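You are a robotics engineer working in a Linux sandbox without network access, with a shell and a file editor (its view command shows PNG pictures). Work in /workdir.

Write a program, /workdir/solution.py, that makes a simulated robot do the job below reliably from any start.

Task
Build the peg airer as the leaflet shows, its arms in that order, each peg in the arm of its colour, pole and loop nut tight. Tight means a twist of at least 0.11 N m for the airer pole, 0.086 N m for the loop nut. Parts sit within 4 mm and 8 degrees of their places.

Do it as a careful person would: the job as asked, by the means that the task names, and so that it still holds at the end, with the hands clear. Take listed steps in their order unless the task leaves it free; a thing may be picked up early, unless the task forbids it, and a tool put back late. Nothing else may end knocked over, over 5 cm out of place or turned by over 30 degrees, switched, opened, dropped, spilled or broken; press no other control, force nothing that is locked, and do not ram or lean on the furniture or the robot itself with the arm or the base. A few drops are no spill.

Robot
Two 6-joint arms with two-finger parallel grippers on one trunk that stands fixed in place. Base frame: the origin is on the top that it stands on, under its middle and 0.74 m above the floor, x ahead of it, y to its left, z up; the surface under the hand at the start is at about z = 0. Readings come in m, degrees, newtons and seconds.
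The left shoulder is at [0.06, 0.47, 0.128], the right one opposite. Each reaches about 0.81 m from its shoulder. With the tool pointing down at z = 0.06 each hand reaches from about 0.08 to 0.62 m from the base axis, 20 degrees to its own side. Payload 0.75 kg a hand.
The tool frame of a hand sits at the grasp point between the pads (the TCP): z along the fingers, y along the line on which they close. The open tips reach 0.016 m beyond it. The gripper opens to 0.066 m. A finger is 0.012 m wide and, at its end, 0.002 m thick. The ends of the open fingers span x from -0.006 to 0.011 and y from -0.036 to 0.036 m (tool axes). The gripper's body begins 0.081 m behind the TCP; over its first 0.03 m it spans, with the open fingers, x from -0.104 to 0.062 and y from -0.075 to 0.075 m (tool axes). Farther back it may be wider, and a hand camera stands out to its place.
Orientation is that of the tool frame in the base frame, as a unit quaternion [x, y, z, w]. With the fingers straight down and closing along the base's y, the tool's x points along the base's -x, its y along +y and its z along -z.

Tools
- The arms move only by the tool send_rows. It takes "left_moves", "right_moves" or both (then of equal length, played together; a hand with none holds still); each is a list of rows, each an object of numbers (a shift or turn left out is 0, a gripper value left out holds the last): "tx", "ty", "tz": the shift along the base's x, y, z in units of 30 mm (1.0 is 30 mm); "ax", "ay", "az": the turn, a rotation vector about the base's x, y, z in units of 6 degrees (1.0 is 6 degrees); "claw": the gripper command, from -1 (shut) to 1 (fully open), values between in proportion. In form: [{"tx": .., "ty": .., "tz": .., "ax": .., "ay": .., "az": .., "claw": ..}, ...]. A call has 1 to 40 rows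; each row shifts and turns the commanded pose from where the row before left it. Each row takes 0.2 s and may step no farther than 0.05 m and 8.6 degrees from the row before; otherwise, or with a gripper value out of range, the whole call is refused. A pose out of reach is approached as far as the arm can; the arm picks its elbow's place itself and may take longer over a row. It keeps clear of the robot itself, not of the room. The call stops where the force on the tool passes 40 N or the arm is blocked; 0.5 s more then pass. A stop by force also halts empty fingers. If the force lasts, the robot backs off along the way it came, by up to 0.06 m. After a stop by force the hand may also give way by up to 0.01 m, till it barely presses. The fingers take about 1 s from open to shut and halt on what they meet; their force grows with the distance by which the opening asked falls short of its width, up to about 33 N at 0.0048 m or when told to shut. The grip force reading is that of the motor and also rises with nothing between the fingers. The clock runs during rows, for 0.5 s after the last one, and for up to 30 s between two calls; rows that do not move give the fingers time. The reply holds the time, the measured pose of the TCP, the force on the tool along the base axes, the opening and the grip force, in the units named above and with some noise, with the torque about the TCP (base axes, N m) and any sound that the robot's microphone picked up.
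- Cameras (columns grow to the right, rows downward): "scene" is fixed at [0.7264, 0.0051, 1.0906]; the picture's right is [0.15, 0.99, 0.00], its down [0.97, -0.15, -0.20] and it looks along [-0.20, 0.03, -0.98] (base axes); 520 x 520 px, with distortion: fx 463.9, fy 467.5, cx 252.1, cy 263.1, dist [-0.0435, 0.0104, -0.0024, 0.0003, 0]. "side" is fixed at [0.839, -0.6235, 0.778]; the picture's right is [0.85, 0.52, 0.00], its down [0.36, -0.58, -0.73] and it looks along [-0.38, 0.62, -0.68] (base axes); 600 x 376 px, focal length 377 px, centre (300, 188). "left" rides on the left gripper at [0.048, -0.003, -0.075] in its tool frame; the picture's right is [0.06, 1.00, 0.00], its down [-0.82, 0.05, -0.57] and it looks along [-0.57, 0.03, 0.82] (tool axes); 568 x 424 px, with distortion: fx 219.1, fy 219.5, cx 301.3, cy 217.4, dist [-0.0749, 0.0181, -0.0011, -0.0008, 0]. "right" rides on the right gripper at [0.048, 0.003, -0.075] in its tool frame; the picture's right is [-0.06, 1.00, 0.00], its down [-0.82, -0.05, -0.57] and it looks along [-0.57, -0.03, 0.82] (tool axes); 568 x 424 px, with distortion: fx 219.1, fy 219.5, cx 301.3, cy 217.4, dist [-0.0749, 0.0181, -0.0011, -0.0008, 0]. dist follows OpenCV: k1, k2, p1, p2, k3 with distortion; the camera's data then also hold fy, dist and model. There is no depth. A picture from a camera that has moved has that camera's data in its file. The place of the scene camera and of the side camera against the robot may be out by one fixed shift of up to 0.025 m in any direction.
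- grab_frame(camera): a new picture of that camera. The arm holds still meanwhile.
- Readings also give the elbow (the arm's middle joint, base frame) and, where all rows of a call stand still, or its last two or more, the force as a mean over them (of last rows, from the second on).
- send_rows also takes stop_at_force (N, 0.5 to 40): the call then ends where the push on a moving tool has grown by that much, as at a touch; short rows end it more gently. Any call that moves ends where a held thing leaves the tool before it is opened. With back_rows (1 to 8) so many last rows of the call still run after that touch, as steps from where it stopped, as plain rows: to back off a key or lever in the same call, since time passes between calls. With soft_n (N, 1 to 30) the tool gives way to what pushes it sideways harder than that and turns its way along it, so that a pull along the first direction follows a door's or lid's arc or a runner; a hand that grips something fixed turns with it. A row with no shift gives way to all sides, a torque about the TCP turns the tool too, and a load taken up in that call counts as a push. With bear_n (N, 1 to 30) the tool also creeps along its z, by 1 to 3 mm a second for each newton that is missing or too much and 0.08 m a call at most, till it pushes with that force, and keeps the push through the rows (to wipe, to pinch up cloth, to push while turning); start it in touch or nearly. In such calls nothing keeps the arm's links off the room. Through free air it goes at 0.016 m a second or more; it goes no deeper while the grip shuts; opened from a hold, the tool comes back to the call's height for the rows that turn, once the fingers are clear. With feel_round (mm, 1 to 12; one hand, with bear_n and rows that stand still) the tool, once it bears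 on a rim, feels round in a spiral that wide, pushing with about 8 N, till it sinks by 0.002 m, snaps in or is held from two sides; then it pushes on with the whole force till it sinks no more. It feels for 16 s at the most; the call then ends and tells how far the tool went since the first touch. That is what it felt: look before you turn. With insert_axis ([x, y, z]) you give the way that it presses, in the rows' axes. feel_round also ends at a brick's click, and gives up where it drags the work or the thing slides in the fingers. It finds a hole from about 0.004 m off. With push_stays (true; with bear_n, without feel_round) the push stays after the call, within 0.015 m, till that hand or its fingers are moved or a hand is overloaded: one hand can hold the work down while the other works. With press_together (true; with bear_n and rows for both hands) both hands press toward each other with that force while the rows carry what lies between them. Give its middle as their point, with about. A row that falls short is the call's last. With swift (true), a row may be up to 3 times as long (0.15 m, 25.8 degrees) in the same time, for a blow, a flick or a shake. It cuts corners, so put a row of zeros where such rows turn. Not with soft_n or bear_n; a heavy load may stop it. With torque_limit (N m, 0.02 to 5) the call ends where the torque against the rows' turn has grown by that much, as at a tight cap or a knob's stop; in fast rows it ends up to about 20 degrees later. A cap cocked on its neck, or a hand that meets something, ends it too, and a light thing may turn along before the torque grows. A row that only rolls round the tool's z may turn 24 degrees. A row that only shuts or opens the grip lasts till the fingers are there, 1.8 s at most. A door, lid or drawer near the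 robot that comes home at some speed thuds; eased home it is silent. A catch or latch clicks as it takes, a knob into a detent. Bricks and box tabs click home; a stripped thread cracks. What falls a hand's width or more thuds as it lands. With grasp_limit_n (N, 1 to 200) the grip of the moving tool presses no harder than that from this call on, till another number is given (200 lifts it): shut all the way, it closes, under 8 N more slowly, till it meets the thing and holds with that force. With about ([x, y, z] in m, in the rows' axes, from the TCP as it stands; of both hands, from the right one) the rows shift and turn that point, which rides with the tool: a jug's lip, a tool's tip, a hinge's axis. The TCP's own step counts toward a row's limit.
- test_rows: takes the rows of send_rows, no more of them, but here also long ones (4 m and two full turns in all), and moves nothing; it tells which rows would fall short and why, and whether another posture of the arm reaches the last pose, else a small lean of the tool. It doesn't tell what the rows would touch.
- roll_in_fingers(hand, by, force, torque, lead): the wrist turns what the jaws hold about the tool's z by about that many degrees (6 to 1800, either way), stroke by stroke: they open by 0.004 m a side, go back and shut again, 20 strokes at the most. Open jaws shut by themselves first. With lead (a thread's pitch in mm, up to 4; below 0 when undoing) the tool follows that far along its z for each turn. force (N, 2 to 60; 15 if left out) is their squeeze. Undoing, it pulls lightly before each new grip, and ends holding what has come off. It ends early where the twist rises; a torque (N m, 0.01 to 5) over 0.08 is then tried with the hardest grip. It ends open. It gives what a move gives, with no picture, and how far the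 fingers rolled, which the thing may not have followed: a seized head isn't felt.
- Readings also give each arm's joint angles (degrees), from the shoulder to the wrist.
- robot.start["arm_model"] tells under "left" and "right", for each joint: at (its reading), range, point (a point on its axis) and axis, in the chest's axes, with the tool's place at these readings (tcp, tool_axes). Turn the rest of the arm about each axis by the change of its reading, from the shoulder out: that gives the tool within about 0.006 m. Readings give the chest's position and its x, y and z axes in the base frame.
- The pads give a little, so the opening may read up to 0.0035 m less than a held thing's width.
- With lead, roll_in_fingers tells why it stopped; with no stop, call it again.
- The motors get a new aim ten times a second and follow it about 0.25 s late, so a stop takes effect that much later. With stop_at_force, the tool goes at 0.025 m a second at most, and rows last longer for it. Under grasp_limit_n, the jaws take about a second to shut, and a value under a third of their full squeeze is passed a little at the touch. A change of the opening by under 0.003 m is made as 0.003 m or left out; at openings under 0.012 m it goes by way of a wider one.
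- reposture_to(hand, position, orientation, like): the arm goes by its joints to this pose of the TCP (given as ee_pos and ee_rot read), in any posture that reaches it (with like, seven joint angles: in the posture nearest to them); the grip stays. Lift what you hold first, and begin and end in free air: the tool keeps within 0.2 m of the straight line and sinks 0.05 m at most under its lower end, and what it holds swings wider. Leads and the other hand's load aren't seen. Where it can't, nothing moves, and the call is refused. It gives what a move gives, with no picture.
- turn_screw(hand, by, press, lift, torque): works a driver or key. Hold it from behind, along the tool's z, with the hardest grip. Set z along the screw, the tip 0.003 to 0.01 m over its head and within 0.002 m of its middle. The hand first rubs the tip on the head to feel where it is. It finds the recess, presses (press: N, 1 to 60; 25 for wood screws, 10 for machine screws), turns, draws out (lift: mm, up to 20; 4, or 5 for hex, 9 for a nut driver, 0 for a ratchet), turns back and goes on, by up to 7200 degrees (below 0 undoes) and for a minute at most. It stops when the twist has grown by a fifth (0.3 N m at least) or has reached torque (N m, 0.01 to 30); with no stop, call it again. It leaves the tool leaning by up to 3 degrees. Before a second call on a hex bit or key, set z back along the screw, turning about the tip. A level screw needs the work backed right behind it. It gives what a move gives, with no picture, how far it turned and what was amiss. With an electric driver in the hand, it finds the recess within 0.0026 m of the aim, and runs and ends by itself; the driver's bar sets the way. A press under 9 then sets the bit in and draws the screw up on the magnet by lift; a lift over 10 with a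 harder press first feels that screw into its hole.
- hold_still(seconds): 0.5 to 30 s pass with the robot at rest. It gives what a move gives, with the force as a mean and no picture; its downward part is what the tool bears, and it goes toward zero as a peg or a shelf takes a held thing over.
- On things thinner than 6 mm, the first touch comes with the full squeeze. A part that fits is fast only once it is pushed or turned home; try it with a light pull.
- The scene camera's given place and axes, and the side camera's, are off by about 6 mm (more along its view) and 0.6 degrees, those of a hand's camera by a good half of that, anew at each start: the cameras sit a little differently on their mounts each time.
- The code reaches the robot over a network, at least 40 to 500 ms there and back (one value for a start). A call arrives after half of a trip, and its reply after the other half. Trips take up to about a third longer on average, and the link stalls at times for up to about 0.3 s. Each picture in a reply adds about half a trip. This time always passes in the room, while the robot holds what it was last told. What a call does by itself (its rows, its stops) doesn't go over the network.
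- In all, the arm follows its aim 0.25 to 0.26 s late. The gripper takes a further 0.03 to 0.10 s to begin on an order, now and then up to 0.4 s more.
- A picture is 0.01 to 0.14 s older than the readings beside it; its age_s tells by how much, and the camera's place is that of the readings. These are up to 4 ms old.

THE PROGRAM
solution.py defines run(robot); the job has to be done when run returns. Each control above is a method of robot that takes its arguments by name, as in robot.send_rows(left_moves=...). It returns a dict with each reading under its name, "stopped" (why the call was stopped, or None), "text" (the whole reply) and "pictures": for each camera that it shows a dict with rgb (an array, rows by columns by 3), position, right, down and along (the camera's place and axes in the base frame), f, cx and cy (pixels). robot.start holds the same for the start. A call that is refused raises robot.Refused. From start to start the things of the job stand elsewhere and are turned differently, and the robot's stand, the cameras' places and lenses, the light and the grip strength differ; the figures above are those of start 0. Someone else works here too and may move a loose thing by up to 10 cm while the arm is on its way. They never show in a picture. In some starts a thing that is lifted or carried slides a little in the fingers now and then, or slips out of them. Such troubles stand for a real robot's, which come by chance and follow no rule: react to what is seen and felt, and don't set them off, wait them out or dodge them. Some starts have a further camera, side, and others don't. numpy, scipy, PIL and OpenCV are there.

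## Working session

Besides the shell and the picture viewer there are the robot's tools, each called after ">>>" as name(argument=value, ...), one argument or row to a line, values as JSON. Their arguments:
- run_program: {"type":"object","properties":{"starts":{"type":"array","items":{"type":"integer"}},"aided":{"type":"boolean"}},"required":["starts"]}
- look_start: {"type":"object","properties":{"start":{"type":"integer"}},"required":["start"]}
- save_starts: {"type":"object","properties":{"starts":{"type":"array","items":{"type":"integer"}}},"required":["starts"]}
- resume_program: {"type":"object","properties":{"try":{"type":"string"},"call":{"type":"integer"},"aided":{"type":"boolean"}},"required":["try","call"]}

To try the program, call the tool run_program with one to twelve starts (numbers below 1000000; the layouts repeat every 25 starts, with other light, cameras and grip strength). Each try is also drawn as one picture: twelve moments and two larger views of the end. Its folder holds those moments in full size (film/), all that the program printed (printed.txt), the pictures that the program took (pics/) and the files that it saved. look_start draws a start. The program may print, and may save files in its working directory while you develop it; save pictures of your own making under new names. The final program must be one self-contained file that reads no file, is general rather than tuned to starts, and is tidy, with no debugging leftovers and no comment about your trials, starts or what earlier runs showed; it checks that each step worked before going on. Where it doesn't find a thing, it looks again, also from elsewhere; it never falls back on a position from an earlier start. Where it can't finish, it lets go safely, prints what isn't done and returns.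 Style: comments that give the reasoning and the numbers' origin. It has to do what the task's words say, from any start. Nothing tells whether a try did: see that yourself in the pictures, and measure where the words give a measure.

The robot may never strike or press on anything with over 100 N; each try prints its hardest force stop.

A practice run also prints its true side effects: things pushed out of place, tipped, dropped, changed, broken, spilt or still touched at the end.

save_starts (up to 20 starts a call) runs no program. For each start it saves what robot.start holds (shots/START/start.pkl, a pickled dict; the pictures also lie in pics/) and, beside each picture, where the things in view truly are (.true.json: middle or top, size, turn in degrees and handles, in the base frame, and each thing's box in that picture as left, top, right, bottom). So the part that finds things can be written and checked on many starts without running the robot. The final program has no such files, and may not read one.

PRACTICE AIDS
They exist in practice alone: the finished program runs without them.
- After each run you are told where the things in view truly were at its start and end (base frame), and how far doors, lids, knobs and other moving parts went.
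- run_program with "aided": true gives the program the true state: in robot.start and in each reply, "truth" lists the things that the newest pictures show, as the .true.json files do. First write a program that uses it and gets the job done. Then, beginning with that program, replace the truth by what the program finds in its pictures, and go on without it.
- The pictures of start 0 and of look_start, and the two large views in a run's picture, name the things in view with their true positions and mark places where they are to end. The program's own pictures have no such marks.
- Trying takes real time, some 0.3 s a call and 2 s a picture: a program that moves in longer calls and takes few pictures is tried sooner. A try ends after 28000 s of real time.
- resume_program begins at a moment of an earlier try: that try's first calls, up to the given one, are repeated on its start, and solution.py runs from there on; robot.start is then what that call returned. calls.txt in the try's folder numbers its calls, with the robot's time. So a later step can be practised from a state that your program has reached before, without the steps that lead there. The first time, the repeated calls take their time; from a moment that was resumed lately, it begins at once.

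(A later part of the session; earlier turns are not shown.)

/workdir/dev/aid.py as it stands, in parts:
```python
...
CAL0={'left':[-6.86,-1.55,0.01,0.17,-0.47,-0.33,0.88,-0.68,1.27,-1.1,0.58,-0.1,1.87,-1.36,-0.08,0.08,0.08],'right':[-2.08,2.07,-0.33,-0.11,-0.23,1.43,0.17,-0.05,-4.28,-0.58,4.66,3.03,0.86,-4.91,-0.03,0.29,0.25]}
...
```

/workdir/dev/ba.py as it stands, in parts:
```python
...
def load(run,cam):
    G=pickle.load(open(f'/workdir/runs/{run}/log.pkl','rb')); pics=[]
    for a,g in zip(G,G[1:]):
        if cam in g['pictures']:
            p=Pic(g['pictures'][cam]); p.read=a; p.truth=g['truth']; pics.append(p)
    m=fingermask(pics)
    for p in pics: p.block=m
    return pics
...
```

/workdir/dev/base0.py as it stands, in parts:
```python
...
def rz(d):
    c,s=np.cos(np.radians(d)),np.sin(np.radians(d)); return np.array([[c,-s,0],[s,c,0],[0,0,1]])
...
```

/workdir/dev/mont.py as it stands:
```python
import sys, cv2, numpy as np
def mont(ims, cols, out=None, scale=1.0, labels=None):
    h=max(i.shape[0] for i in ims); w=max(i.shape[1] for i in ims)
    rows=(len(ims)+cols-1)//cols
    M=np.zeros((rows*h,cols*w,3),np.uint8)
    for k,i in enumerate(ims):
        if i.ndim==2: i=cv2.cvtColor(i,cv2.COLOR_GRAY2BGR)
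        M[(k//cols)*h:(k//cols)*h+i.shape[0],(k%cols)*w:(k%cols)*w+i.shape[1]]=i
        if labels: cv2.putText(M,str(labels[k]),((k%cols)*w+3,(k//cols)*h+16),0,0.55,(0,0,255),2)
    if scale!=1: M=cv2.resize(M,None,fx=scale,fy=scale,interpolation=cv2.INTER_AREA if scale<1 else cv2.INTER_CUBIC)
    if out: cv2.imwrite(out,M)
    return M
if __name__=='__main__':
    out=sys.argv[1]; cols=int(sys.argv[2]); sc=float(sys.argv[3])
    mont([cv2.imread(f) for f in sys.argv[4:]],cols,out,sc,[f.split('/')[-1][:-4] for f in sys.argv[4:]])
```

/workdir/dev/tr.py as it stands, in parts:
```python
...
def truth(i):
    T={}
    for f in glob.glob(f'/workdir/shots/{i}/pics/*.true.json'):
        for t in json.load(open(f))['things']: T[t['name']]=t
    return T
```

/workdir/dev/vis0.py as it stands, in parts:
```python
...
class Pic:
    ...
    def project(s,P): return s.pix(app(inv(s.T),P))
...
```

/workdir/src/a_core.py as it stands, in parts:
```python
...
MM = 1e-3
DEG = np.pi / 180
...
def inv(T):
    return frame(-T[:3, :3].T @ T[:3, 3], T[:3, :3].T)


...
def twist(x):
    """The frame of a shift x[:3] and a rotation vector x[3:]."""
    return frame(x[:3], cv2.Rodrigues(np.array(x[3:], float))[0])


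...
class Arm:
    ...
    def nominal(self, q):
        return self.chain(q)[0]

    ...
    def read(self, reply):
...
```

View /workdir/start0/pics/000_scene.png

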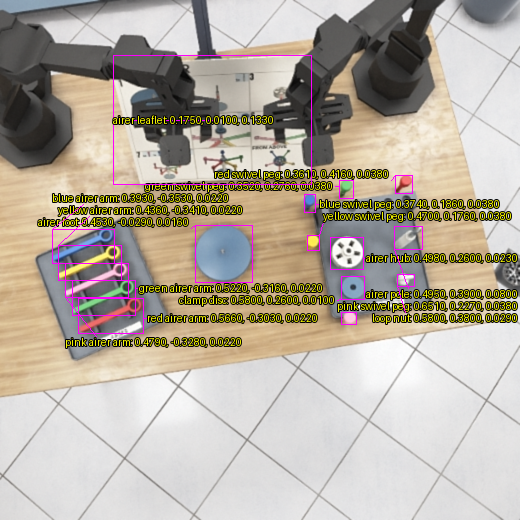

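View /workdir/start0/pics/000_side.png

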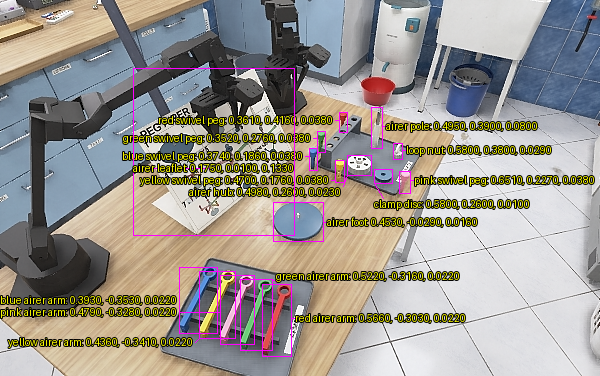

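```bash
cd /workdir && ls shots/0 shots/0/pics runs/026_start0 runs/026_start0/film runs/006_start0 | head -80; cat dev/tr.py dev/base0.py; cat solution.py | sed -n '/^def run/,$p'; ls v | head -100
```

```text
runs/006_start0:
calls.txt
film
film.png
log.pkl
pics
printed.txt
solution.py

runs/026_start0:
calls.txt
film
film.png
pics
printed.txt
solution.py

runs/026_start0/film:
00_879s.png
01_926s.png
02_975s.png
03_1026s.png
04_1081s.png
05_1138s.png
06_1138s.png
07_1199s.png
08_1263s.png
09_1330s.png
10_1401s.png
11_1468s.png

shots/0:
pics
start.pkl

shots/0/pics:
000_left.json
000_left.png
000_left.true.json
000_right.json
000_right.png
000_right.true.json
000_scene.json
000_scene.png
000_scene.true.json
000_side.json
000_side.png
000_side.true.json
import json,glob
def truth(i):
    T={}
    for f in glob.glob(f'/workdir/shots/{i}/pics/*.true.json'):
        for t in json.load(open(f))['things']: T[t['name']]=t
    return T
import numpy as np, pickle, cv2
from scipy.spatial.transform import Rotation as Rot
np.set_printoptions(precision=4, suppress=True, linewidth=200)
DOWN = np.array([[-1.,0,0],[0,1,0],[0,0,-1]])
def rz(d):
    c,s=np.cos(np.radians(d)),np.sin(np.radians(d)); return np.array([[c,-s,0],[s,c,0],[0,0,1]])
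def ry(d):
    c,s=np.cos(np.radians(d)),np.sin(np.radians(d)); return np.array([[c,0,s],[0,1,0],[-s,0,c]])
def rx(d):
    c,s=np.cos(np.radians(d)),np.sin(np.radians(d)); return np.array([[1,0,0],[0,c,-s],[0,s,c]])
SH={'left':np.array([0.06,0.47,0.128]),'right':np.array([0.06,-0.47,0.128])}
UP=np.array([0.05955,0,0.3]); FORE=0.3; HAND=0.1997
LO=np.array([-175,-104,2,-175,-105,-175.]); HI=np.array([175,70,178,175,126,175.])
def fk(h,q,full=False):
    R0=rz(q[0]); R1=R0@ry(q[1]); e=SH[h]+R1@UP; R2=R1@ry(q[2]); w=e+R2[:,2]*FORE
    R3=R2@rz(q[3]); R4=R3@ry(q[4]); R=R4@rz(q[5]); p=w+R[:,2]*HAND
    if full: return p,R,[SH[h],SH[h],e,w,w,w],[R0[:,2],R1[:,1],R2[:,1],R3[:,2],R4[:,1],R[:,2]]
    return p,R
def jac(h,q):
    p,R,P,A=fk(h,q,True)
    return np.array([np.r_[np.cross(a,p-o),a] for o,a in zip(P,A)]).T
def ik(h,p,R,near=None):
    w=p-R[:,2]*HAND-SH[h]; q0=np.degrees(np.arctan2(w[1],w[0])); d=np.linalg.norm(w); a=np.linalg.norm(UP); off=np.degrees(np.arctan2(UP[0],UP[2]))
    c=(d*d-a*a-FORE**2)/(2*a*FORE)
    if c>1: return None
    b=np.arccos(c); q2=np.degrees(b)+off
    q1=np.degrees(np.arctan2(np.hypot(w[0],w[1]),w[2])-np.arctan2(FORE*np.sin(b),a+FORE*np.cos(b)))-off
    M=(rz(q0)@ry(q1+q2)).T@R
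    sols=[]
    for s in (1,-1):
        q4=s*np.degrees(np.arccos(np.clip(M[2,2],-1,1))); q3=np.degrees(np.arctan2(s*M[1,2],s*M[0,2])); q5=np.degrees(np.arctan2(s*M[2,1],-s*M[2,0]))
        sols.append(np.array([q0,q1,q2,q3,q4,q5]))
    if near is None: return min(sols,key=lambda q:abs(q[3]))
    return min(sols,key=lambda q:abs(q[3]-near[3]))
def pose(h,p,tilt=0,roll=0,side=0):
    "tool leaning out from the shoulder by tilt, rolled about its z"
    d=np.array(p)-SH[h]; az=np.degrees(np.arctan2(d[1],d[0]))
    return rz(az)@rx(side)@ry(-tilt)@DOWN@rz(roll)
LOG=[]
class H:
    def __init__(s, robot, name):
        s.r=robot; s.n=name; s.last=robot.start
        if name+'_ee_pos' not in s.last: s.last=robot.hold_still(seconds=0.5)
        s.p=s.pos(); s.R=s.rot(); s.qc=ik(name,s.p,s.R,s.q())
    def pos(s): return np.array(s.last[s.n+'_ee_pos'])
    def rot(s): return Rot.from_quat(s.last[s.n+'_ee_rot']).as_matrix()
    def q(s):
        g=-1 if s.n=='left' else 1
        return np.array(s.last[s.n+'_joint angles'])[[0,1,3,4,5,6]]*[g,1,1,g,1,g]
    def F(s): return np.r_[s.last[s.n+'_ft_force'],s.last[s.n+'_moment']]
    def tau(s): return jac(s.n,s.q()).T@s.F()
    def send(s,poses,claw=None,hold=0,v=True,**kw):
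        rows=[]
        for p,R in poses:
            d=p-s.p; rv=Rot.from_matrix(R@s.R.T).as_rotvec(degrees=True)
            row=dict(zip(['tx','ty','tz','ax','ay','az'],map(float,list(d/0.03)+list(rv/6))))
            if claw is not None: row['claw']=claw
            rows.append(row); s.p=p; s.R=R
            q=ik(s.n,p,R,s.qc)
            if q is None: print('UNREACH',p)
            else: s.qc=q
        rows+=[{'tx':0.0}]*hold
        for i in range(0,len(rows),40):
            s.last=s.r.send_rows(**{s.n+'_moves':rows[i:i+40]},**kw)
            LOG.append(dict(s.last,tag='move',hand=s.n,qc=s.qc.copy()))
            if s.last['stopped']: break
        if v: s.say()
        return s.last
    def go(s,p=None,R=None,claw=None,step=0.03,rstep=8,**kw):
        p=s.p if p is None else np.array(p,float); R=s.R if R is None else R
        d=p-s.p; rv=Rot.from_matrix(R@s.R.T).as_rotvec(degrees=True)
        n=max(1,int(np.ceil(max(np.linalg.norm(d)/step,np.linalg.norm(rv)/rstep))))
        return s.send([(s.p+d*k/n,Rot.from_rotvec(rv*k/n,degrees=True).as_matrix()@s.R) for k in range(1,n+1)],claw,**kw)
    def goq(s,q,claw=None,step=0.03,**kw):
        q=np.array(q,float); n=1
        assert (q>LO).all() and (q<HI).all(),q
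        while True:
            P=[fk(s.n,s.qc+(q-s.qc)*k/n) for k in range(n+1)]
            if all(np.linalg.norm(a[0]-b[0])<step and Rot.from_matrix(a[1]@b[1].T).magnitude()<np.radians(8) for a,b in zip(P,P[1:])): break
            n+=1
        return s.send(P[1:],claw,**kw)
    def to(s,p,tilt=0,roll=0,side=0,R=None,**kw):
        p=np.array(p,float)
        q=ik(s.n,p,pose(s.n,p,tilt,roll,side) if R is None else R)
        if q is None or not ((q>LO).all() and (q<HI).all()): print('NO IK',p,tilt,roll,q); return
        return s.goq(q,**kw)
    def grip(s,w,**kw):
        s.last=s.r.send_rows(**{s.n+'_moves':[{'claw':float(np.clip(w/0.033-1,-1,1))}]},**kw); s.say()
    def say(s):
        L=s.last
        print(s.n,'t',L['clock'],'cmd',s.p,'err',((s.pos()-s.p)*1000).round(1),'dq',(s.q()-s.qc).round(2),'tau',s.tau().round(2),'F',L[s.n+'_ft_force'],'w',L[s.n+'_gripper_width'],'g',L[s.n+'_grasp_force'],'q',s.q(),L['stopped'],{k:v for k,v in L.items() if not k.startswith(('left','right','chest','text','pictures','truth','stopped','clock'))})
def snap(robot,cam,tag=''):
    r=robot.grab_frame(camera=cam); r['tag']=tag or 'pic'; LOG.append(r); return r
def dump(): pickle.dump(LOG,open('log.pkl','wb'))
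def qfine(r,h):
    g=-1 if h=='left' else 1
    q=np.array(r[h+'_joint angles'])[[0,1,3,4,5,6]]*[g,1,1,g,1,g]; p,R=fk(h,q); J=jac(h,q)*np.pi/180
    e=np.r_[np.array(r[h+'_ee_pos'])-p,Rot.from_matrix(Rot.from_quat(r[h+'_ee_rot']).as_matrix()@R.T).as_rotvec()]; W=np.r_[[1/1e-4]*3,[1/1e-3]*3]
    return q+np.linalg.lstsq(np.r_[J*W[:,None],np.eye(6)/0.03],np.r_[e*W,np.zeros(6)],rcond=None)[0]
def run(robot):
    L,R=arms(robot,(0,1)); E5=np.eye(6)[5]; L.jaws(0.05); L.anchor()
    t=truth(robot,'side',['airer','nut','disc']);  F=t['airer pole']['centre']; LOG=[]
    L.settle(at(L,[F[0],F[1],0.181]),height=2*MM); L.jaws(0)
    def turn(d,n):
        for k in range(n):
            L.steer([L.aim+E5*d],0); m=L.reply['left_moment'][2]; LOG.append(m)
            ex={k:v for k,v in L.reply.items() if not k.startswith(('left','right','chest','text','pictures','truth','clock')) and v}
            if ex: print(len(LOG),ex)
    for s in range(5):
        L.sink(0.002)
        turn(10,18); truth(robot,'side',['nut','disc','hub','foot']); print(LOG[-18:])
        L.jaws(0.05); L.sink(-0.003); L.steer([L.aim-E5*90,L.aim-E5*180])
        if sum(np.array(LOG)>0.2)>8: break
        L.settle(at(L,[F[0],F[1],0.181]),height=2.5*MM); L.jaws(0)
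    L.jaws(0.05); L.sink(-0.06,5); goto(L,at(L,[0.36,0.2,0.26])); L.jaws(0)
    t=truth(robot,'side',['hub']); psi=t['red airer arm']['yaw']; H=frame([F[0],F[1],0.134],rz(psi))
    fork=lambda a,z=0.008:at(L,apply(H,rz(a)@[0.12,0,z]),0,0)
    goto(L,fork(16,0.1)); L.line(fork(16))
    for k in range(4):
        L.follow([L.joints(fork(a)) for a in np.linspace(16-12*k,4-12*k,6)]); say(L); truth(robot,'side',['nut','disc','hub','foot','pole'])
    L.line(fork(-25)); L.line(fork(-25,0.1))
a.png
b.png
l0.png
l25.png
l50.png
left.png
right.png
scenes.png
side0.png
```

```bash
cd /workdir && ls runs/006_start0/pics | head -200 | tr '\n' ' '; python3 dev/mont.py v/a.png 3 1 $(ls runs/006_start0/pics/*left.png | sed -n '2p;4p;5p;19p;25p;30p')
```

```text
000_left.json 000_left.png 000_right.json 000_right.png 000_scene.json 000_scene.png 000_side.json 000_side.png 007_right.json 007_right.png 012_right.json 012_right.png 017_right.json 017_right.png 022_right.json 022_right.png 027_right.json 027_right.png 031_right.json 031_right.png 036_right.json 036_right.png 041_right.json 041_right.png 046_right.json 046_right.png 050_right.json 050_right.png 055_right.json 055_right.png 060_right.json 060_right.png 065_right.json 065_right.png 070_right.json 070_right.png 075_right.json 075_right.png 080_right.json 080_right.png 085_right.json 085_right.png 089_right.json 089_right.png 095_right.json 095_right.png 099_right.json 099_right.png 104_right.json 104_right.png 109_right.json 109_right.png 113_right.json 113_right.png 118_right.json 118_right.png 123_right.json 123_right.png 127_right.json 127_right.png 132_right.json 132_right.png 136_right.json 136_right.png 141_right.json 141_right.png 145_right.json 145_right.png 150_right.json 150_right.png 154_right.json 154_right.png 159_right.json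 159_right.png 166_left.json 166_left.png 170_left.json 170_left.png 175_left.json 175_left.png 179_left.json 179_left.png 184_left.json 184_left.png 188_left.json 188_left.png 193_left.json 193_left.png 198_left.json 198_left.png 202_left.json 202_left.png 207_left.json 207_left.png 211_left.json 211_left.png 216_left.json 216_left.png 220_left.json 220_left.png 225_left.json 225_left.png 229_left.json 229_left.png 233_left.json 233_left.png 238_left.json 238_left.png 242_left.json 242_left.png 246_left.json 246_left.png 251_left.json 251_left.png 255_left.json 255_left.png 259_left.json 259_left.png 264_left.json 264_left.png 268_left.json 268_left.png 272_left.json 272_left.png 277_left.json 277_left.png 281_left.json 281_left.png 285_left.json 285_left.png 290_left.json 290_left.png 294_left.json 294_left.png 298_left.json 298_left.png 303_left.json 303_left.png 307_left.json 307_left.png 311_left.json 311_left.png 316_left.json 316_left.png 320_left.json 320_left.png 324_left.json 324_left.png 328_left.json 328_left.png 333_left.json 333_left.png 337_left.json 337_left.png 341_left.json 341_left.png 346_left.json 346_left.png 348_scene.json 348_scene.png 349_side.json 349_side.png 
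```

View /workdir/v/a.png

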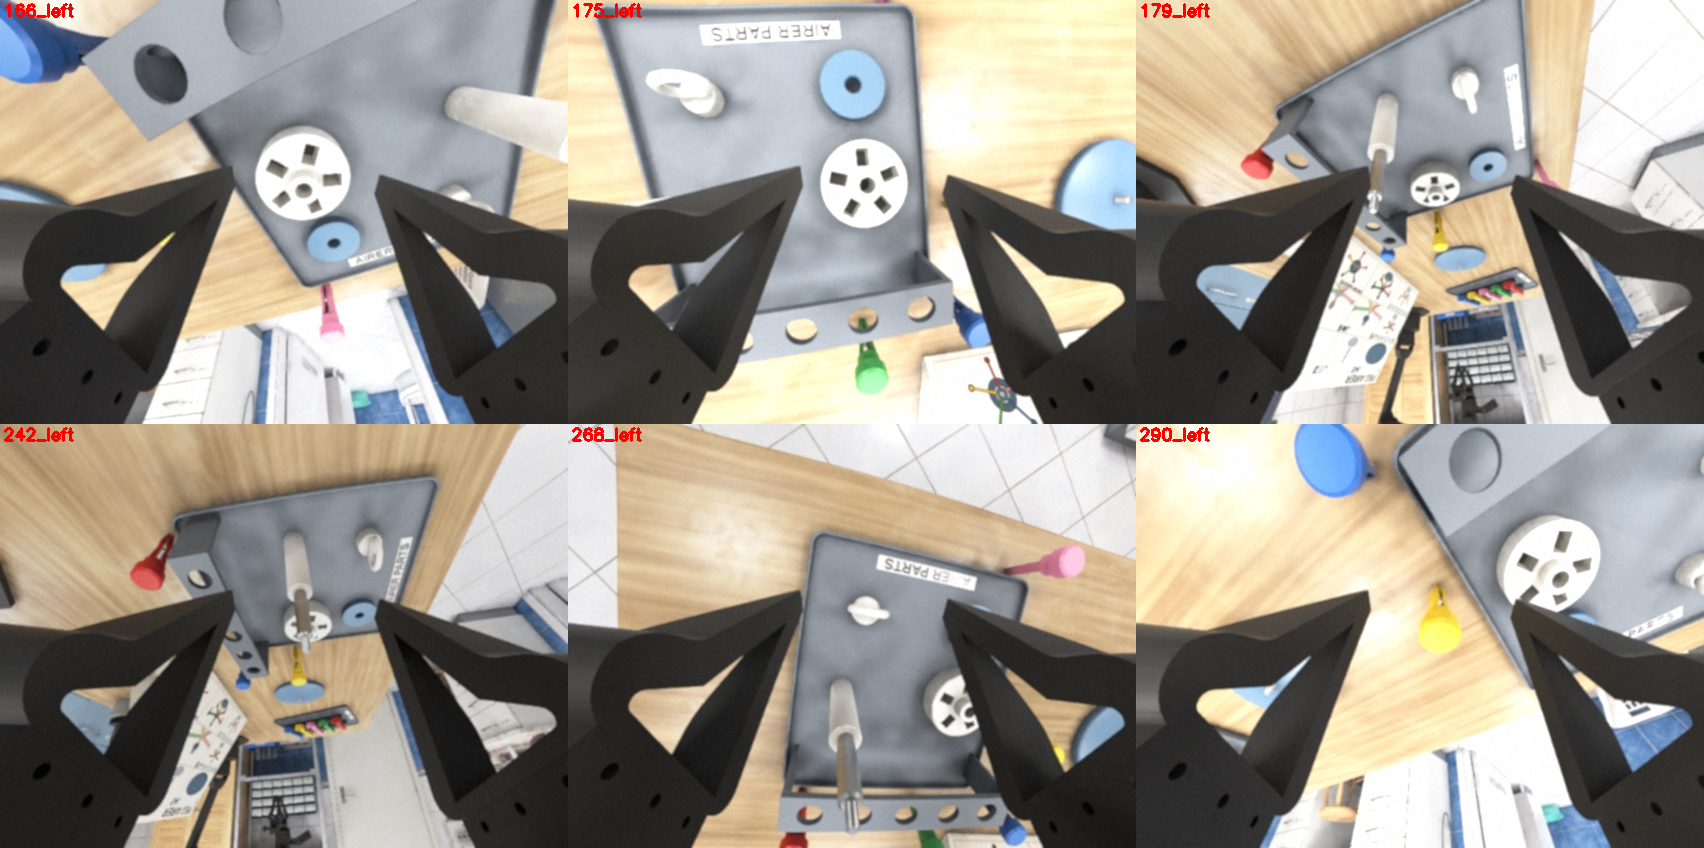

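View /workdir/runs/026_start0/film.png

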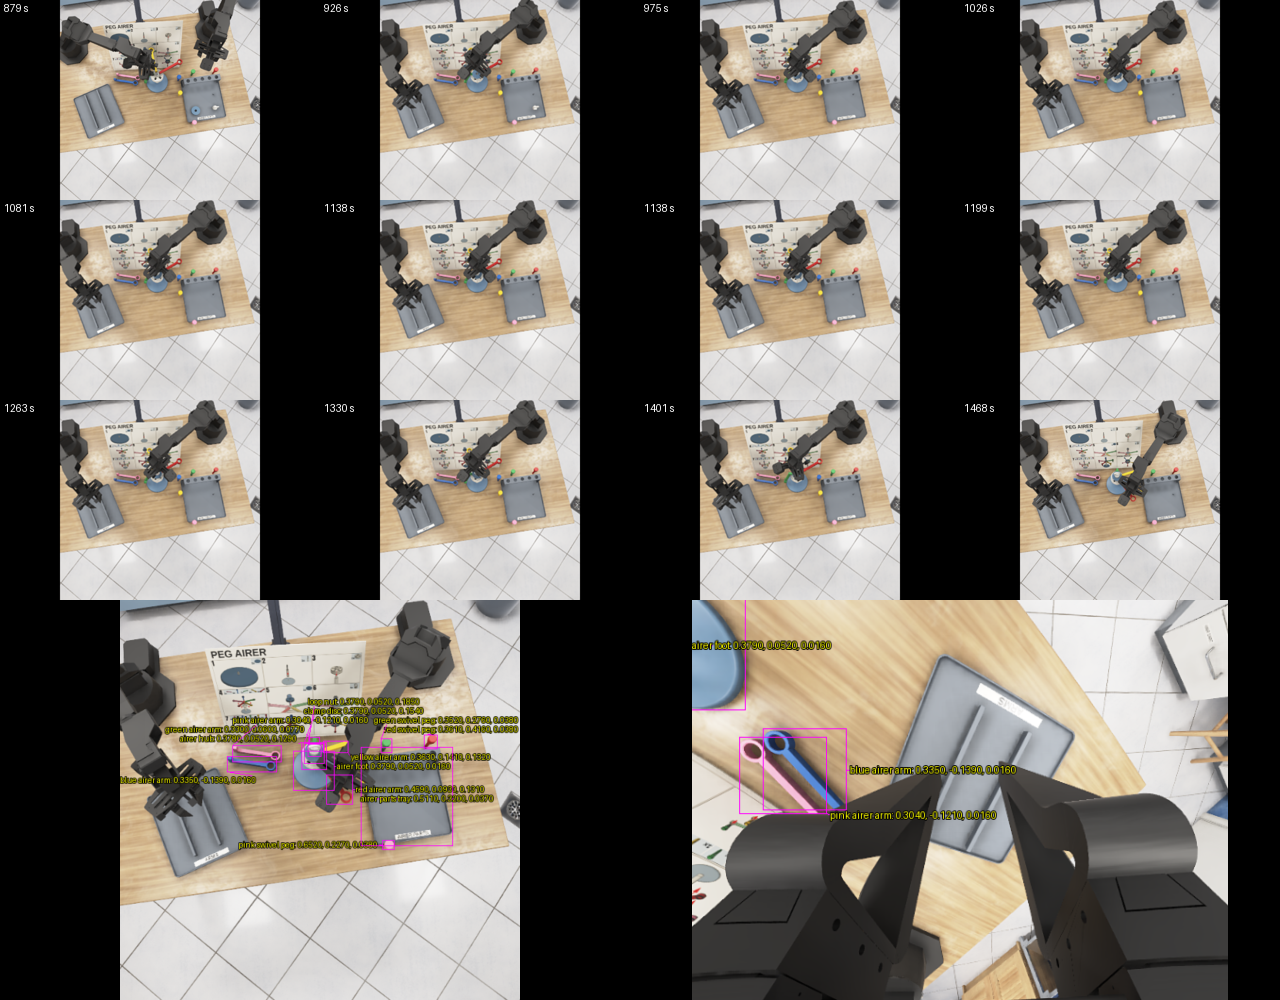

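```bash
cd /workdir && cat > /tmp/f.py <<'E'
exec(open('src/a_core.py').read()); exec(open('dev/aid.py').read())
import sys; sys.path.insert(0,'dev')
from vis0 import Pic
from scipy.optimize import least_squares
S=pickle.load(open('shots/0/start.pkl','rb')); p=Pic(S['pictures']['left'])
a=Arm(None,'left',S); M=inv(a.nominal(a.q))@p.T0; print(M)
cal=np.array(CAL0['left'])*np.r_[[MM]*3,[DEG]*8,[MM]*3,[DEG]*3]; p.T=M@twist(cal[11:])
K={'tipfront':[(231,167),(379,175),(296,170),(316,171)],'tipback':[(234,184),(374,193),(298,187),(314,188)],'innerbase':[(163,376),(436,380),(263,392),(344,394)],'outer':[(72,205),(540,229),(198,210),(430,222)],'notch':[(135,215),(482,233),(262,218),(360,227)],'screw':[(87,377),(519,384),(249,387),(374,387)]}
for k,uv in K.items():
    f=lambda x:(p.project(np.array([[x[0],s*(x[1]+w/2),x[2]] for w in (.0659,.008) for s in (-1,1)]))-uv).ravel()
    r=least_squares(f,[0,0,0.0]); print(k,r.x/MM,r.fun.round())
E
python3 /tmp/f.py; python3 -c "
import pickle
S=pickle.load(open('/workdir/shots/0/start.pkl','rb')); print([k for k in S]); print({k:v for k,v in S['pictures']['left'].items() if k!='rgb'})"; for r in runs/0{08,09,10,11,12,13,14,15,16,17,18,19,20,21,22,23,24,25}_start0; do echo $r $(ls $r/pics | grep -E '(left|right).png' | tr '\n' ' '); done
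```

```text
[[ 0.0611 -0.8166 -0.574   0.0477]
 [ 0.9981  0.051   0.0336 -0.0049]
 [ 0.0018 -0.5749  0.8182 -0.0739]
 [ 0.      0.      0.      1.    ]]
tipfront [ 7.602   0.6817 16.7067] [ 1. -0.  1.  0.  1.  0.  1.  0.]
tipback [-0.095  -0.2198 14.6875] [ 1.  0.  1. -1. -0.  0. -0.  0.]
innerbase [-28.2102   7.6878 -54.7247] [-1.  5.  0.  6. -1. -6. -2. -6.]
outer [ 19.8477  21.8296 -37.0331] [-1. -1. -1. -1. -0.  1. -1.  1.]
notch [ 18.0736   7.2095 -37.1277] [ 2. -0. -0. -2.  3.  3.  5. -1.]
screw [  0.5108   7.3896 -62.861 ] [ 1. -0.  1.  1.  1. -1.  1.  1.]
['stopped', 'text', 'clock', 'left_ee_pos', 'left_ee_rot', 'left_ft_force', 'left_moment', 'left_gripper_width', 'left_grasp_force', 'left_joint angles', 'left_elbow', 'right_ee_pos', 'right_ee_rot', 'right_ft_force', 'right_moment', 'right_gripper_width', 'right_grasp_force', 'right_joint angles', 'right_elbow', 'chest position', 'chest axes', 'pictures', 'arm_model']
{'position': array([0.2663, 0.1611, 0.3425]), 'right': array([-0.0613,  0.9981,  0.0086]), 'down': array([0.8214, 0.0455, 0.5685]), 'along': array([ 0.567 ,  0.042 , -0.8227]), 'f': 219.1, 'cx': 301.3, 'cy': 217.4, 'fy': 219.5, 'dist': array([-0.0749,  0.0181, -0.0011, -0.0008,  0.    ]), 'model': 'radial', 'age_s': 0.03}
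runs/008_start0 000_left.png 000_right.png
runs/009_start0 000_left.png 000_right.png
runs/010_start0 000_left.png 000_right.png 025_left.png 027_left.png 067_left.png 069_left.png 071_left.png 091_right.png 092_left.png
runs/011_start0 000_left.png 000_right.png
runs/012_start0 000_left.png 000_right.png
runs/013_start0 000_left.png 000_right.png
runs/014_start0 000_left.png 000_right.png
runs/015_start0 000_left.png 000_right.png 061_left.png
runs/016_start0 000_left.png 000_right.png 038_left.png 060_right.png 071_right.png 080_right.png 083_right.png 085_right.png 087_right.png
runs/017_start0 072_right.png 077_right.png 080_right.png 083_right.png 086_right.png
runs/018_start0 072_right.png 085_right.png 117_right.png 130_right.png 142_right.png 154_right.png 177_right.png 189_right.png 201_right.png 213_right.png
runs/019_start0 074_right.png 087_right.png 111_right.png 124_right.png 144_right.png 157_right.png 175_right.png 187_right.png 208_right.png 220_right.png
runs/020_start0 241_left.png 249_left.png 258_right.png 264_right.png 268_right.png
runs/021_start0 284_right.png 286_left.png 289_left.png
runs/022_start0 299_right.png 312_right.png 331_right.png 342_right.png 366_right.png 377_right.png 400_right.png 424_right.png 438_right.png 458_right.png
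runs/023_start0 361_right.png
runs/024_start0 310_right.png 436_right.png 480_right.png 582_right.png 675_right.png
runs/025_start0 686_left.png 694_left.png 699_left.png 715_left.png 719_left.png 728_left.png 731_left.png 763_left.png
```

View /workdir/v/scenes.png

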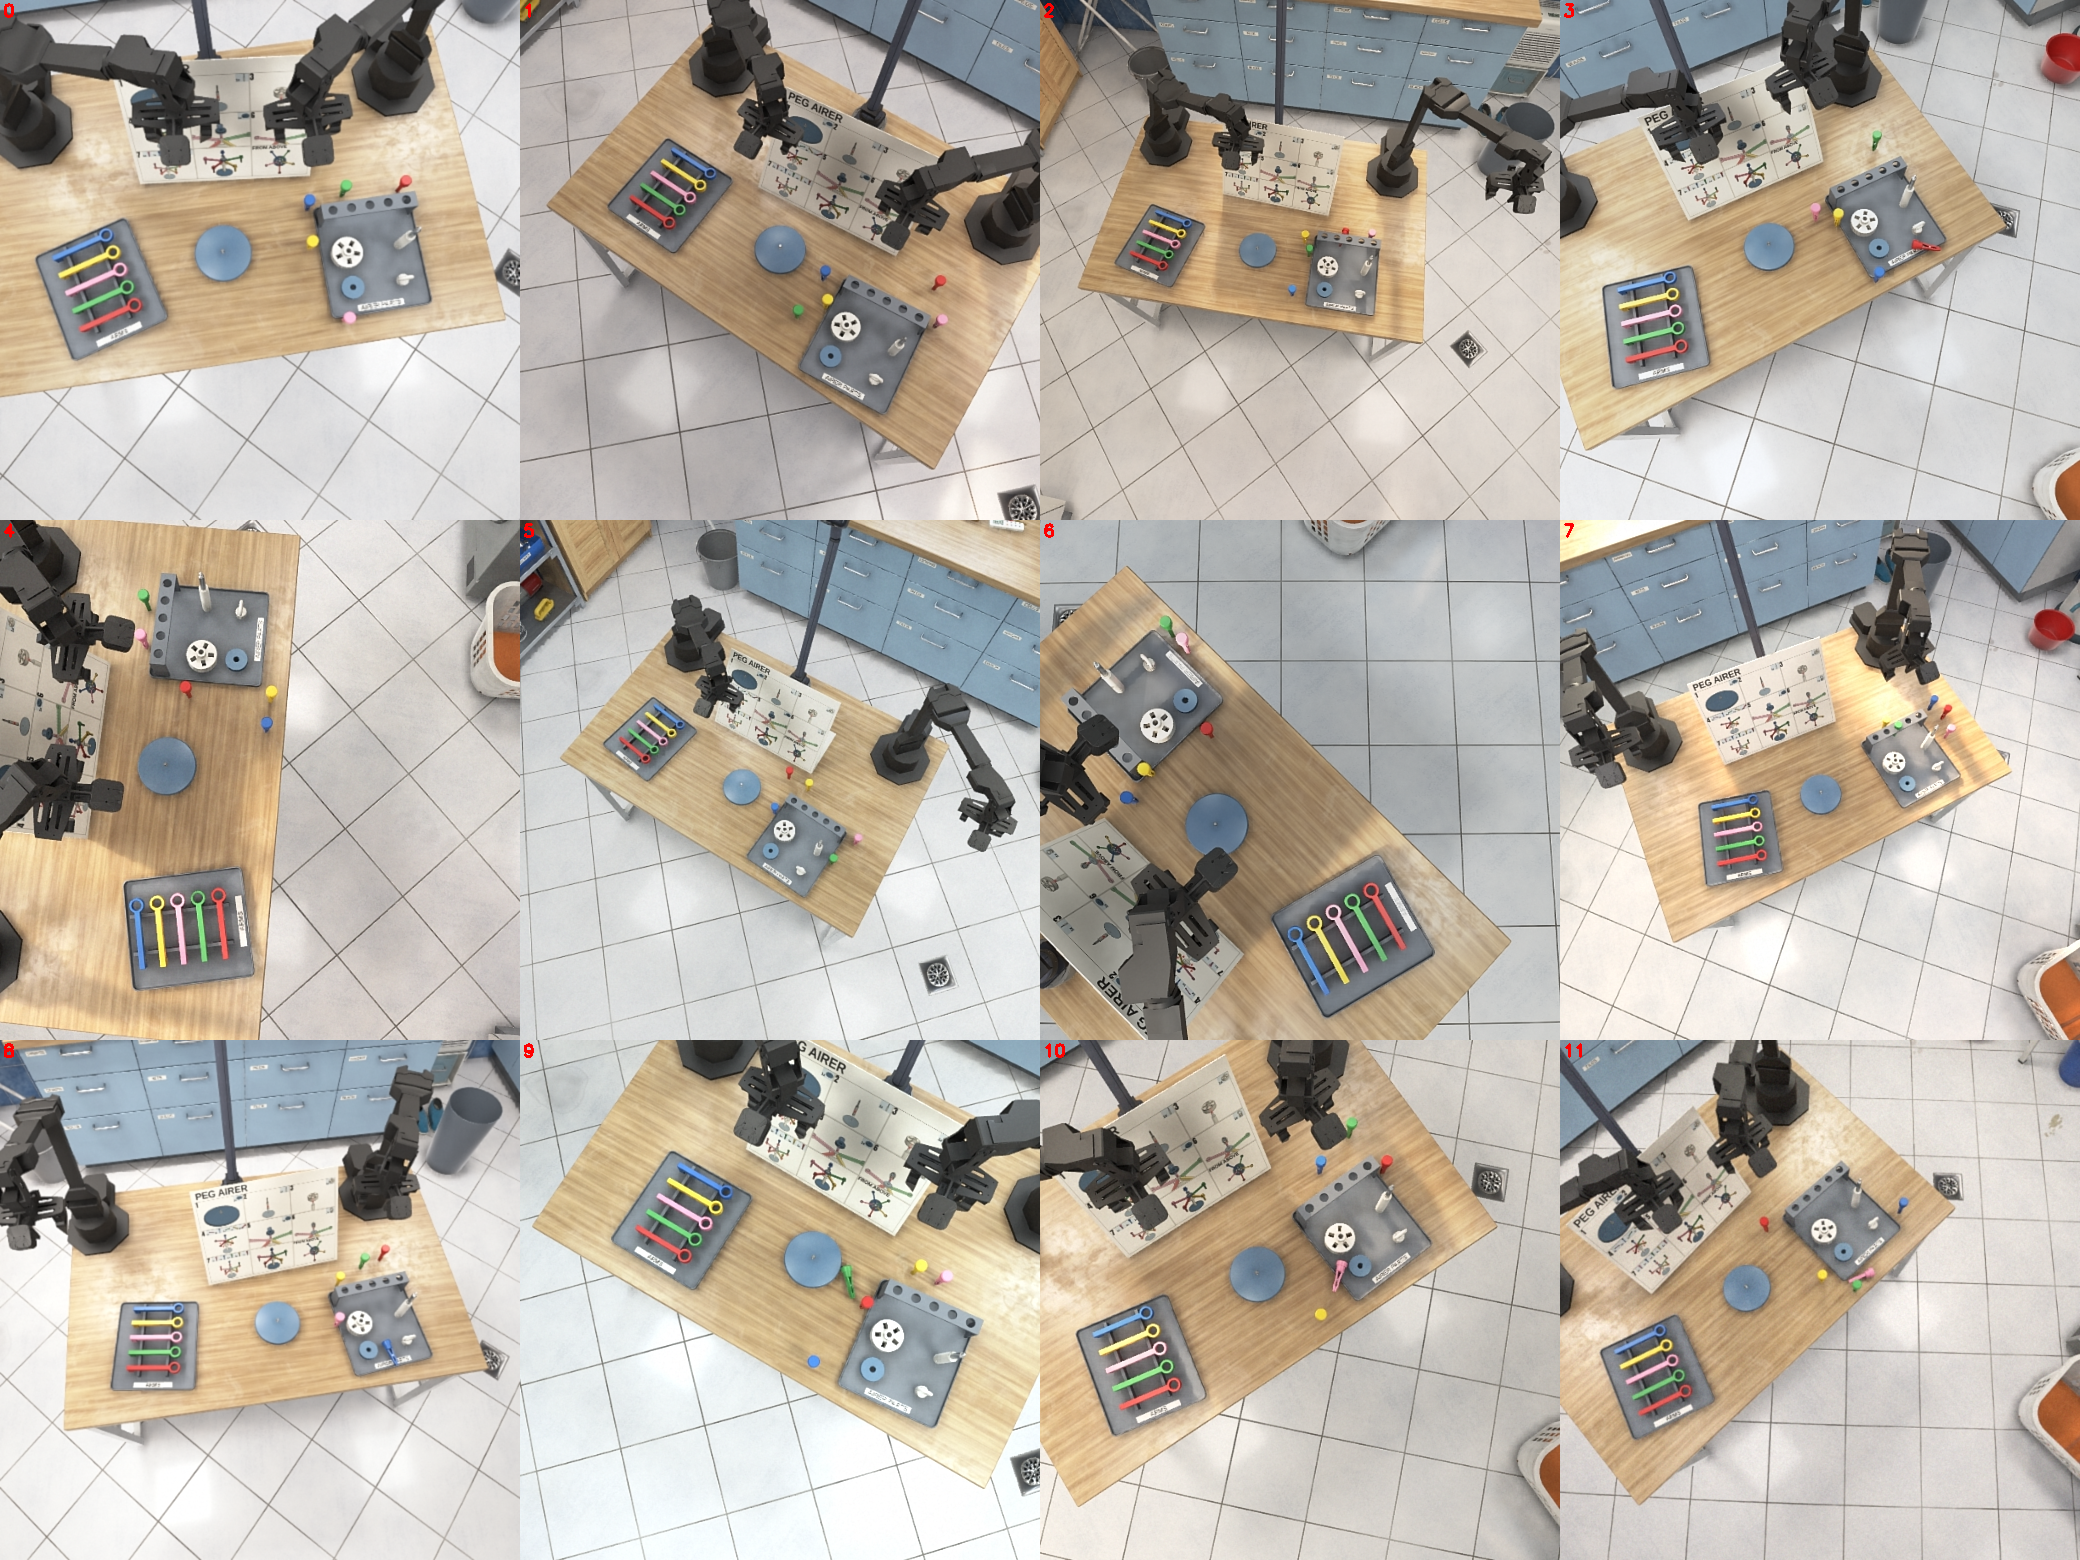

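```bash
cd /workdir && cat > /tmp/f.py <<'E'
import sys; sys.path.insert(0,'dev')
from tr import truth; import numpy as np
from base0 import rz
for i in range(25):
    T=truth(i); h=np.array(T['airer hub']['centre']); d=np.array(T['clamp disc']['centre']); a=np.degrees(np.arctan2(*(d-h)[1::-1])); R=rz(a); c=h-R@[-.012,-.06,0]
    s=''
    for n,t in T.items():
        if 'peg' in n:
            p=R.T@(np.array(t['centre'])-c)*1000
            s+=' %s(%d,%d%s)'%(n[0],p[0],p[1],'' if t['tilt']<5 else ' T%d z%d'%(t['tilt'],t['centre'][2]*1000))
    print(i,'tray',(c[:2]*1000).round(),int(a),'foot',(np.array(T['airer foot']['centre'][:2])*1000).round(),'leaf',(np.array(T['airer leaflet']['centre'][:2])*1000).round(),s)
E
python3 /tmp/f.py; python3 dev/mont.py v/a.png 3 1 runs/010_start0/pics/091_right.png runs/010_start0/pics/092_left.png runs/019_start0/pics/087_right.png runs/019_start0/pics/111_right.png runs/025_start0/pics/699_left.png runs/025_start0/pics/728_left.png
```

```text
0 tray [510. 320.] 0 foot [453. -29.] leaf [175.  10.]  r(-149,95) y(-40,-144) g(-158,-43) b(-136,-134) p(141,-93)
1 tray [546. 318.] 5 foot [456.   3.] leaf [222.  49.]  r(-215,96) y(-37,-128) g(20,-179) b(-101,-166) p(-125,137)
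2 tray [510. 320.] 0 foot [467.   1.] leaf [175.  37.]  r(-136,-17 T96 z16) y(-100,-154) g(-49,-132) b(103,-168) p(-143,78)
3 tray [532. 315.] 0 foot [455.  -2.] leaf [190.  48.]  r(126,52 T89 z17) y(-45,-124) g(-209,90) b(142,-112) p(-86,-169)
4 tray [510. 320.] 0 foot [444.  -8.] leaf [183.  18.]  r(-33,-157) y(160,-151) g(-156,53) b(155,-223) p(-150,-42)
5 tray [541. 307.] -3 foot [459.  34.] leaf [189.  11.]  r(-189,-158) y(-189,-77) g(-12,128) b(-51,-126) p(-116,160)
6 tray [510. 270.] 0 foot [439. -37.] leaf [187. -66.]  r(55,-158) y(-95,-127) g(156,76) b(-161,-145) p(155,23)Traceback (most recent call last):
  File "/tmp/f.py", line 11, in <module>
    print(i,'tray',(c[:2]*1000).round(),int(a),'foot',(np.array(T['airer foot']['centre'][:2])*1000).round(),'leaf',(np.array(T['airer leaflet']['centre'][:2])*1000).round(),s)
                                                                                                                              ~^^^^^^^^^^^^^^^^^
KeyError: 'airer leaflet'
```

View /workdir/v/a.png

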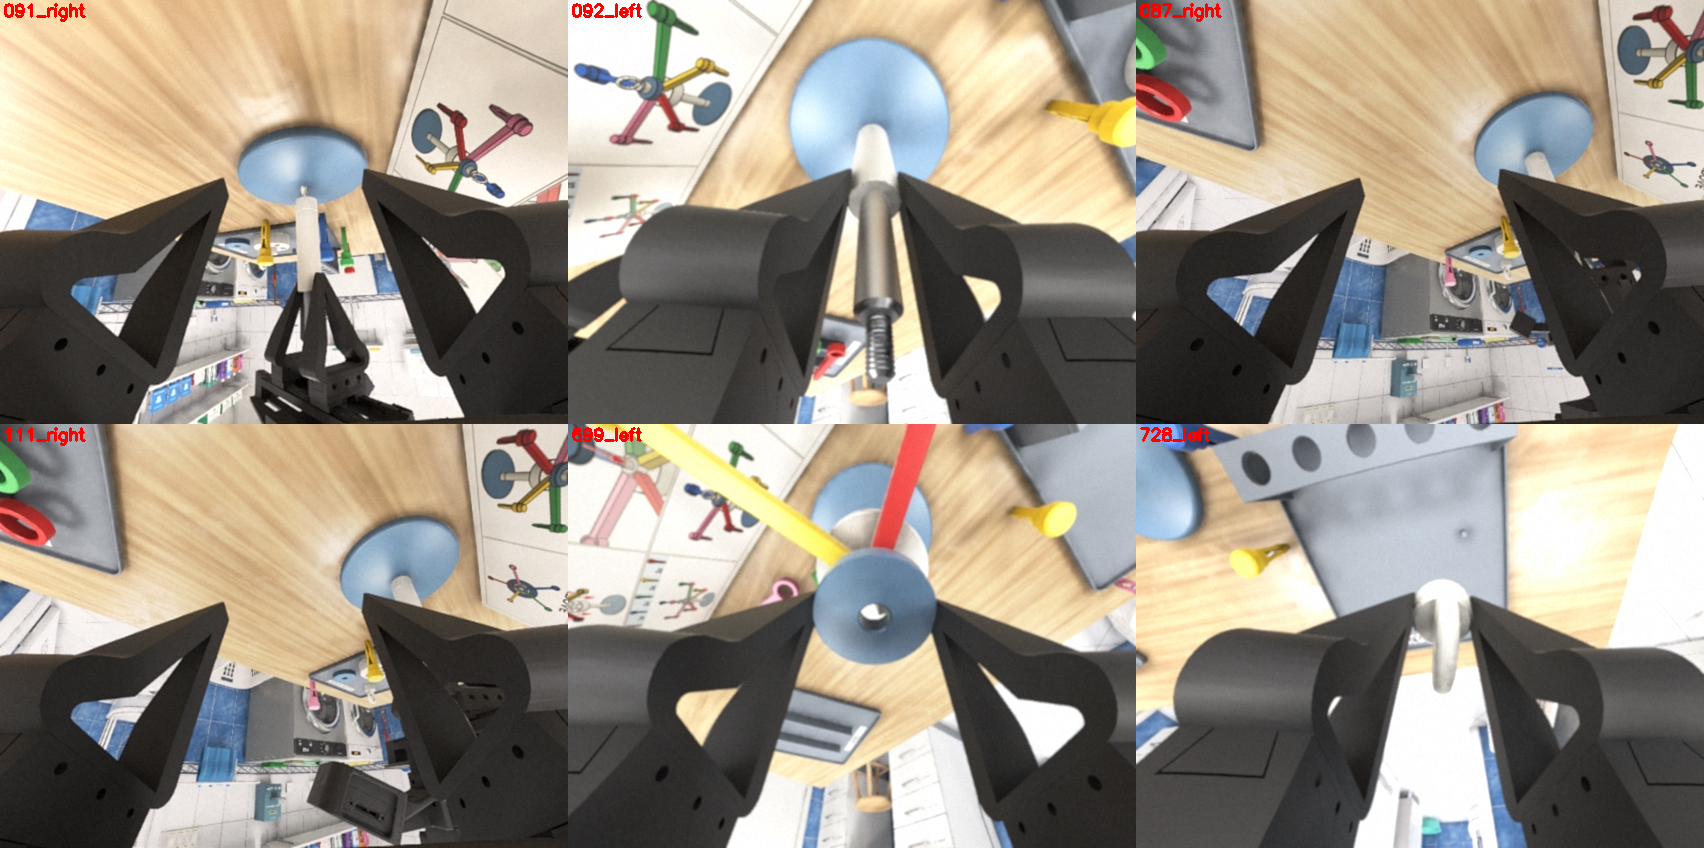

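```bash
cd /workdir && sed -i "s/T\['airer leaflet'\]\['centre'\]/T.get('airer leaflet',{'centre':[0,0]})['centre']/" /tmp/f.py && python3 /tmp/f.py | tail -18; python3 - <<'E'
import cv2,sys
sys.path.insert(0,'/workdir/dev')
from mont import mont
import json
ims=[];L=[]
for i in (2,3,8,9,10,11,13,14,16,17,20,21,22,23,24):
    best=None
    for s in (i,i+25):
        try: T=json.load(open(f'/workdir/shots/{s}/pics/000_scene.true.json'))['things']
        except: continue
        im=cv2.imread(f'/workdir/shots/{s}/pics/000_scene.png')
        for t in T:
            if 'peg' in t['name'] and t['tilt']>5 and s==i:
                b=t['box']; x=int((b[0]+b[2])/2); y=int((b[1]+b[3])/2)
                ims.append(cv2.resize(cv2.getRectSubPix(im,(80,80),(x,y)),None,fx=3,fy=3,interpolation=cv2.INTER_CUBIC)); L.append(f"{s}{t['name'][0]}")
mont(ims,7,'/workdir/v/a.png',1,L)
E
```

```text
7 tray [517. 311.] 2 foot [493. -19.] leaf [0 0]  r(-79,192) y(-141,-19) g(-101,0) b(-133,173) p(-12,157)
8 tray [531. 373.] 5 foot [483.  73.] leaf [216.  83.]  r(-207,83) y(-151,-81) g(-194,12) b(94,0 T82 z13) p(-27,-125)
9 tray [527. 319.] 4 foot [445.  25.] leaf [194. -39.]  r(-51,-135) y(-176,-59) g(-91,-185 T83 z10) b(114,-190) p(-178,1)
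10 tray [528. 316.] 3 foot [480.  41.] leaf [176.   7.]  r(-85,132) y(108,-213) g(-211,124) b(-179,6) p(59,-119 T89 z17)
11 tray [510. 320.] 0 foot [467. -15.] leaf [176. -26.]  r(-134,-177) y(88,-164) g(173,-114) b(92,149) p(157,-73 T82 z9)
12 tray [510. 320.] 0 foot [475.   2.] leaf [176.  20.]  r(120,-135) y(68,151) g(-65,-150) b(-95,158) p(70,-147)
13 tray [535. 311.] -6 foot [472.   5.] leaf [181.  29.]  r(117,88 T90 z17) y(143,-18) g(-222,102) b(-63,116 T89 z17) p(-145,-118)
14 tray [510. 370.] 0 foot [484.  69.] leaf [201.  87.]  r(-181,43) y(168,-183 T83 z9) g(-192,125) b(176,-49) p(-32,-148)
15 tray [537. 264.] 4 foot [477. -49.] leaf [193. -31.]  r(-31,183) y(-185,-50) g(152,68) b(-195,99) p(-198,156)
16 tray [510. 320.] 0 foot [492.  29.] leaf [180.  29.]  r(-146,-87) y(-182,136) g(144,70 T94 z16) b(-156,-22) p(86,144)
17 tray [531. 362.] 0 foot [463.  16.] leaf [0 0]  r(131,49 T97 z17) y(-182,-144) g(132,3 T97 z17) b(-116,137) p(-111,-127)
18 tray [520. 309.] 4 foot [445.  28.] leaf [161. -27.]  r(-187,76) y(-152,-59) g(144,81) b(30,171) p(118,130)
19 tray [510. 370.] 0 foot [462.  25.] leaf [226.  59.]  r(-27,-172) y(148,-69) g(48,137) b(161,-130) p(-170,51)
20 tray [510. 270.] 0 foot [477. -79.] leaf [187. -62.]  r(27,-151) y(106,-14 T82 z13) g(-162,74) b(-139,139) p(125,142)
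21 tray [472. 274.] 0 foot [415. -37.] leaf [167.  -7.]  r(-151,58) y(-23,-149) g(-165,-174) b(-169,114) p(101,9 T82 z13)
22 tray [528. 308.] -5 foot [488. -21.] leaf [177.  30.]  r(-147,-85) y(-153,18) g(-170,-150) b(17,131) p(78,-128 T94 z16)
23 tray [494. 314.] 2 foot [464. -42.] leaf [172.  35.]  r(126,-167) y(-180,-112) g(170,-97) b(-148,137) p(-53,135 T96 z17)
24 tray [481. 314.] 2 foot [463. -27.] leaf [191.  51.]  r(185,-31) y(54,128) g(-145,116) b(117,49 T77 z17) p(53,-130)
```

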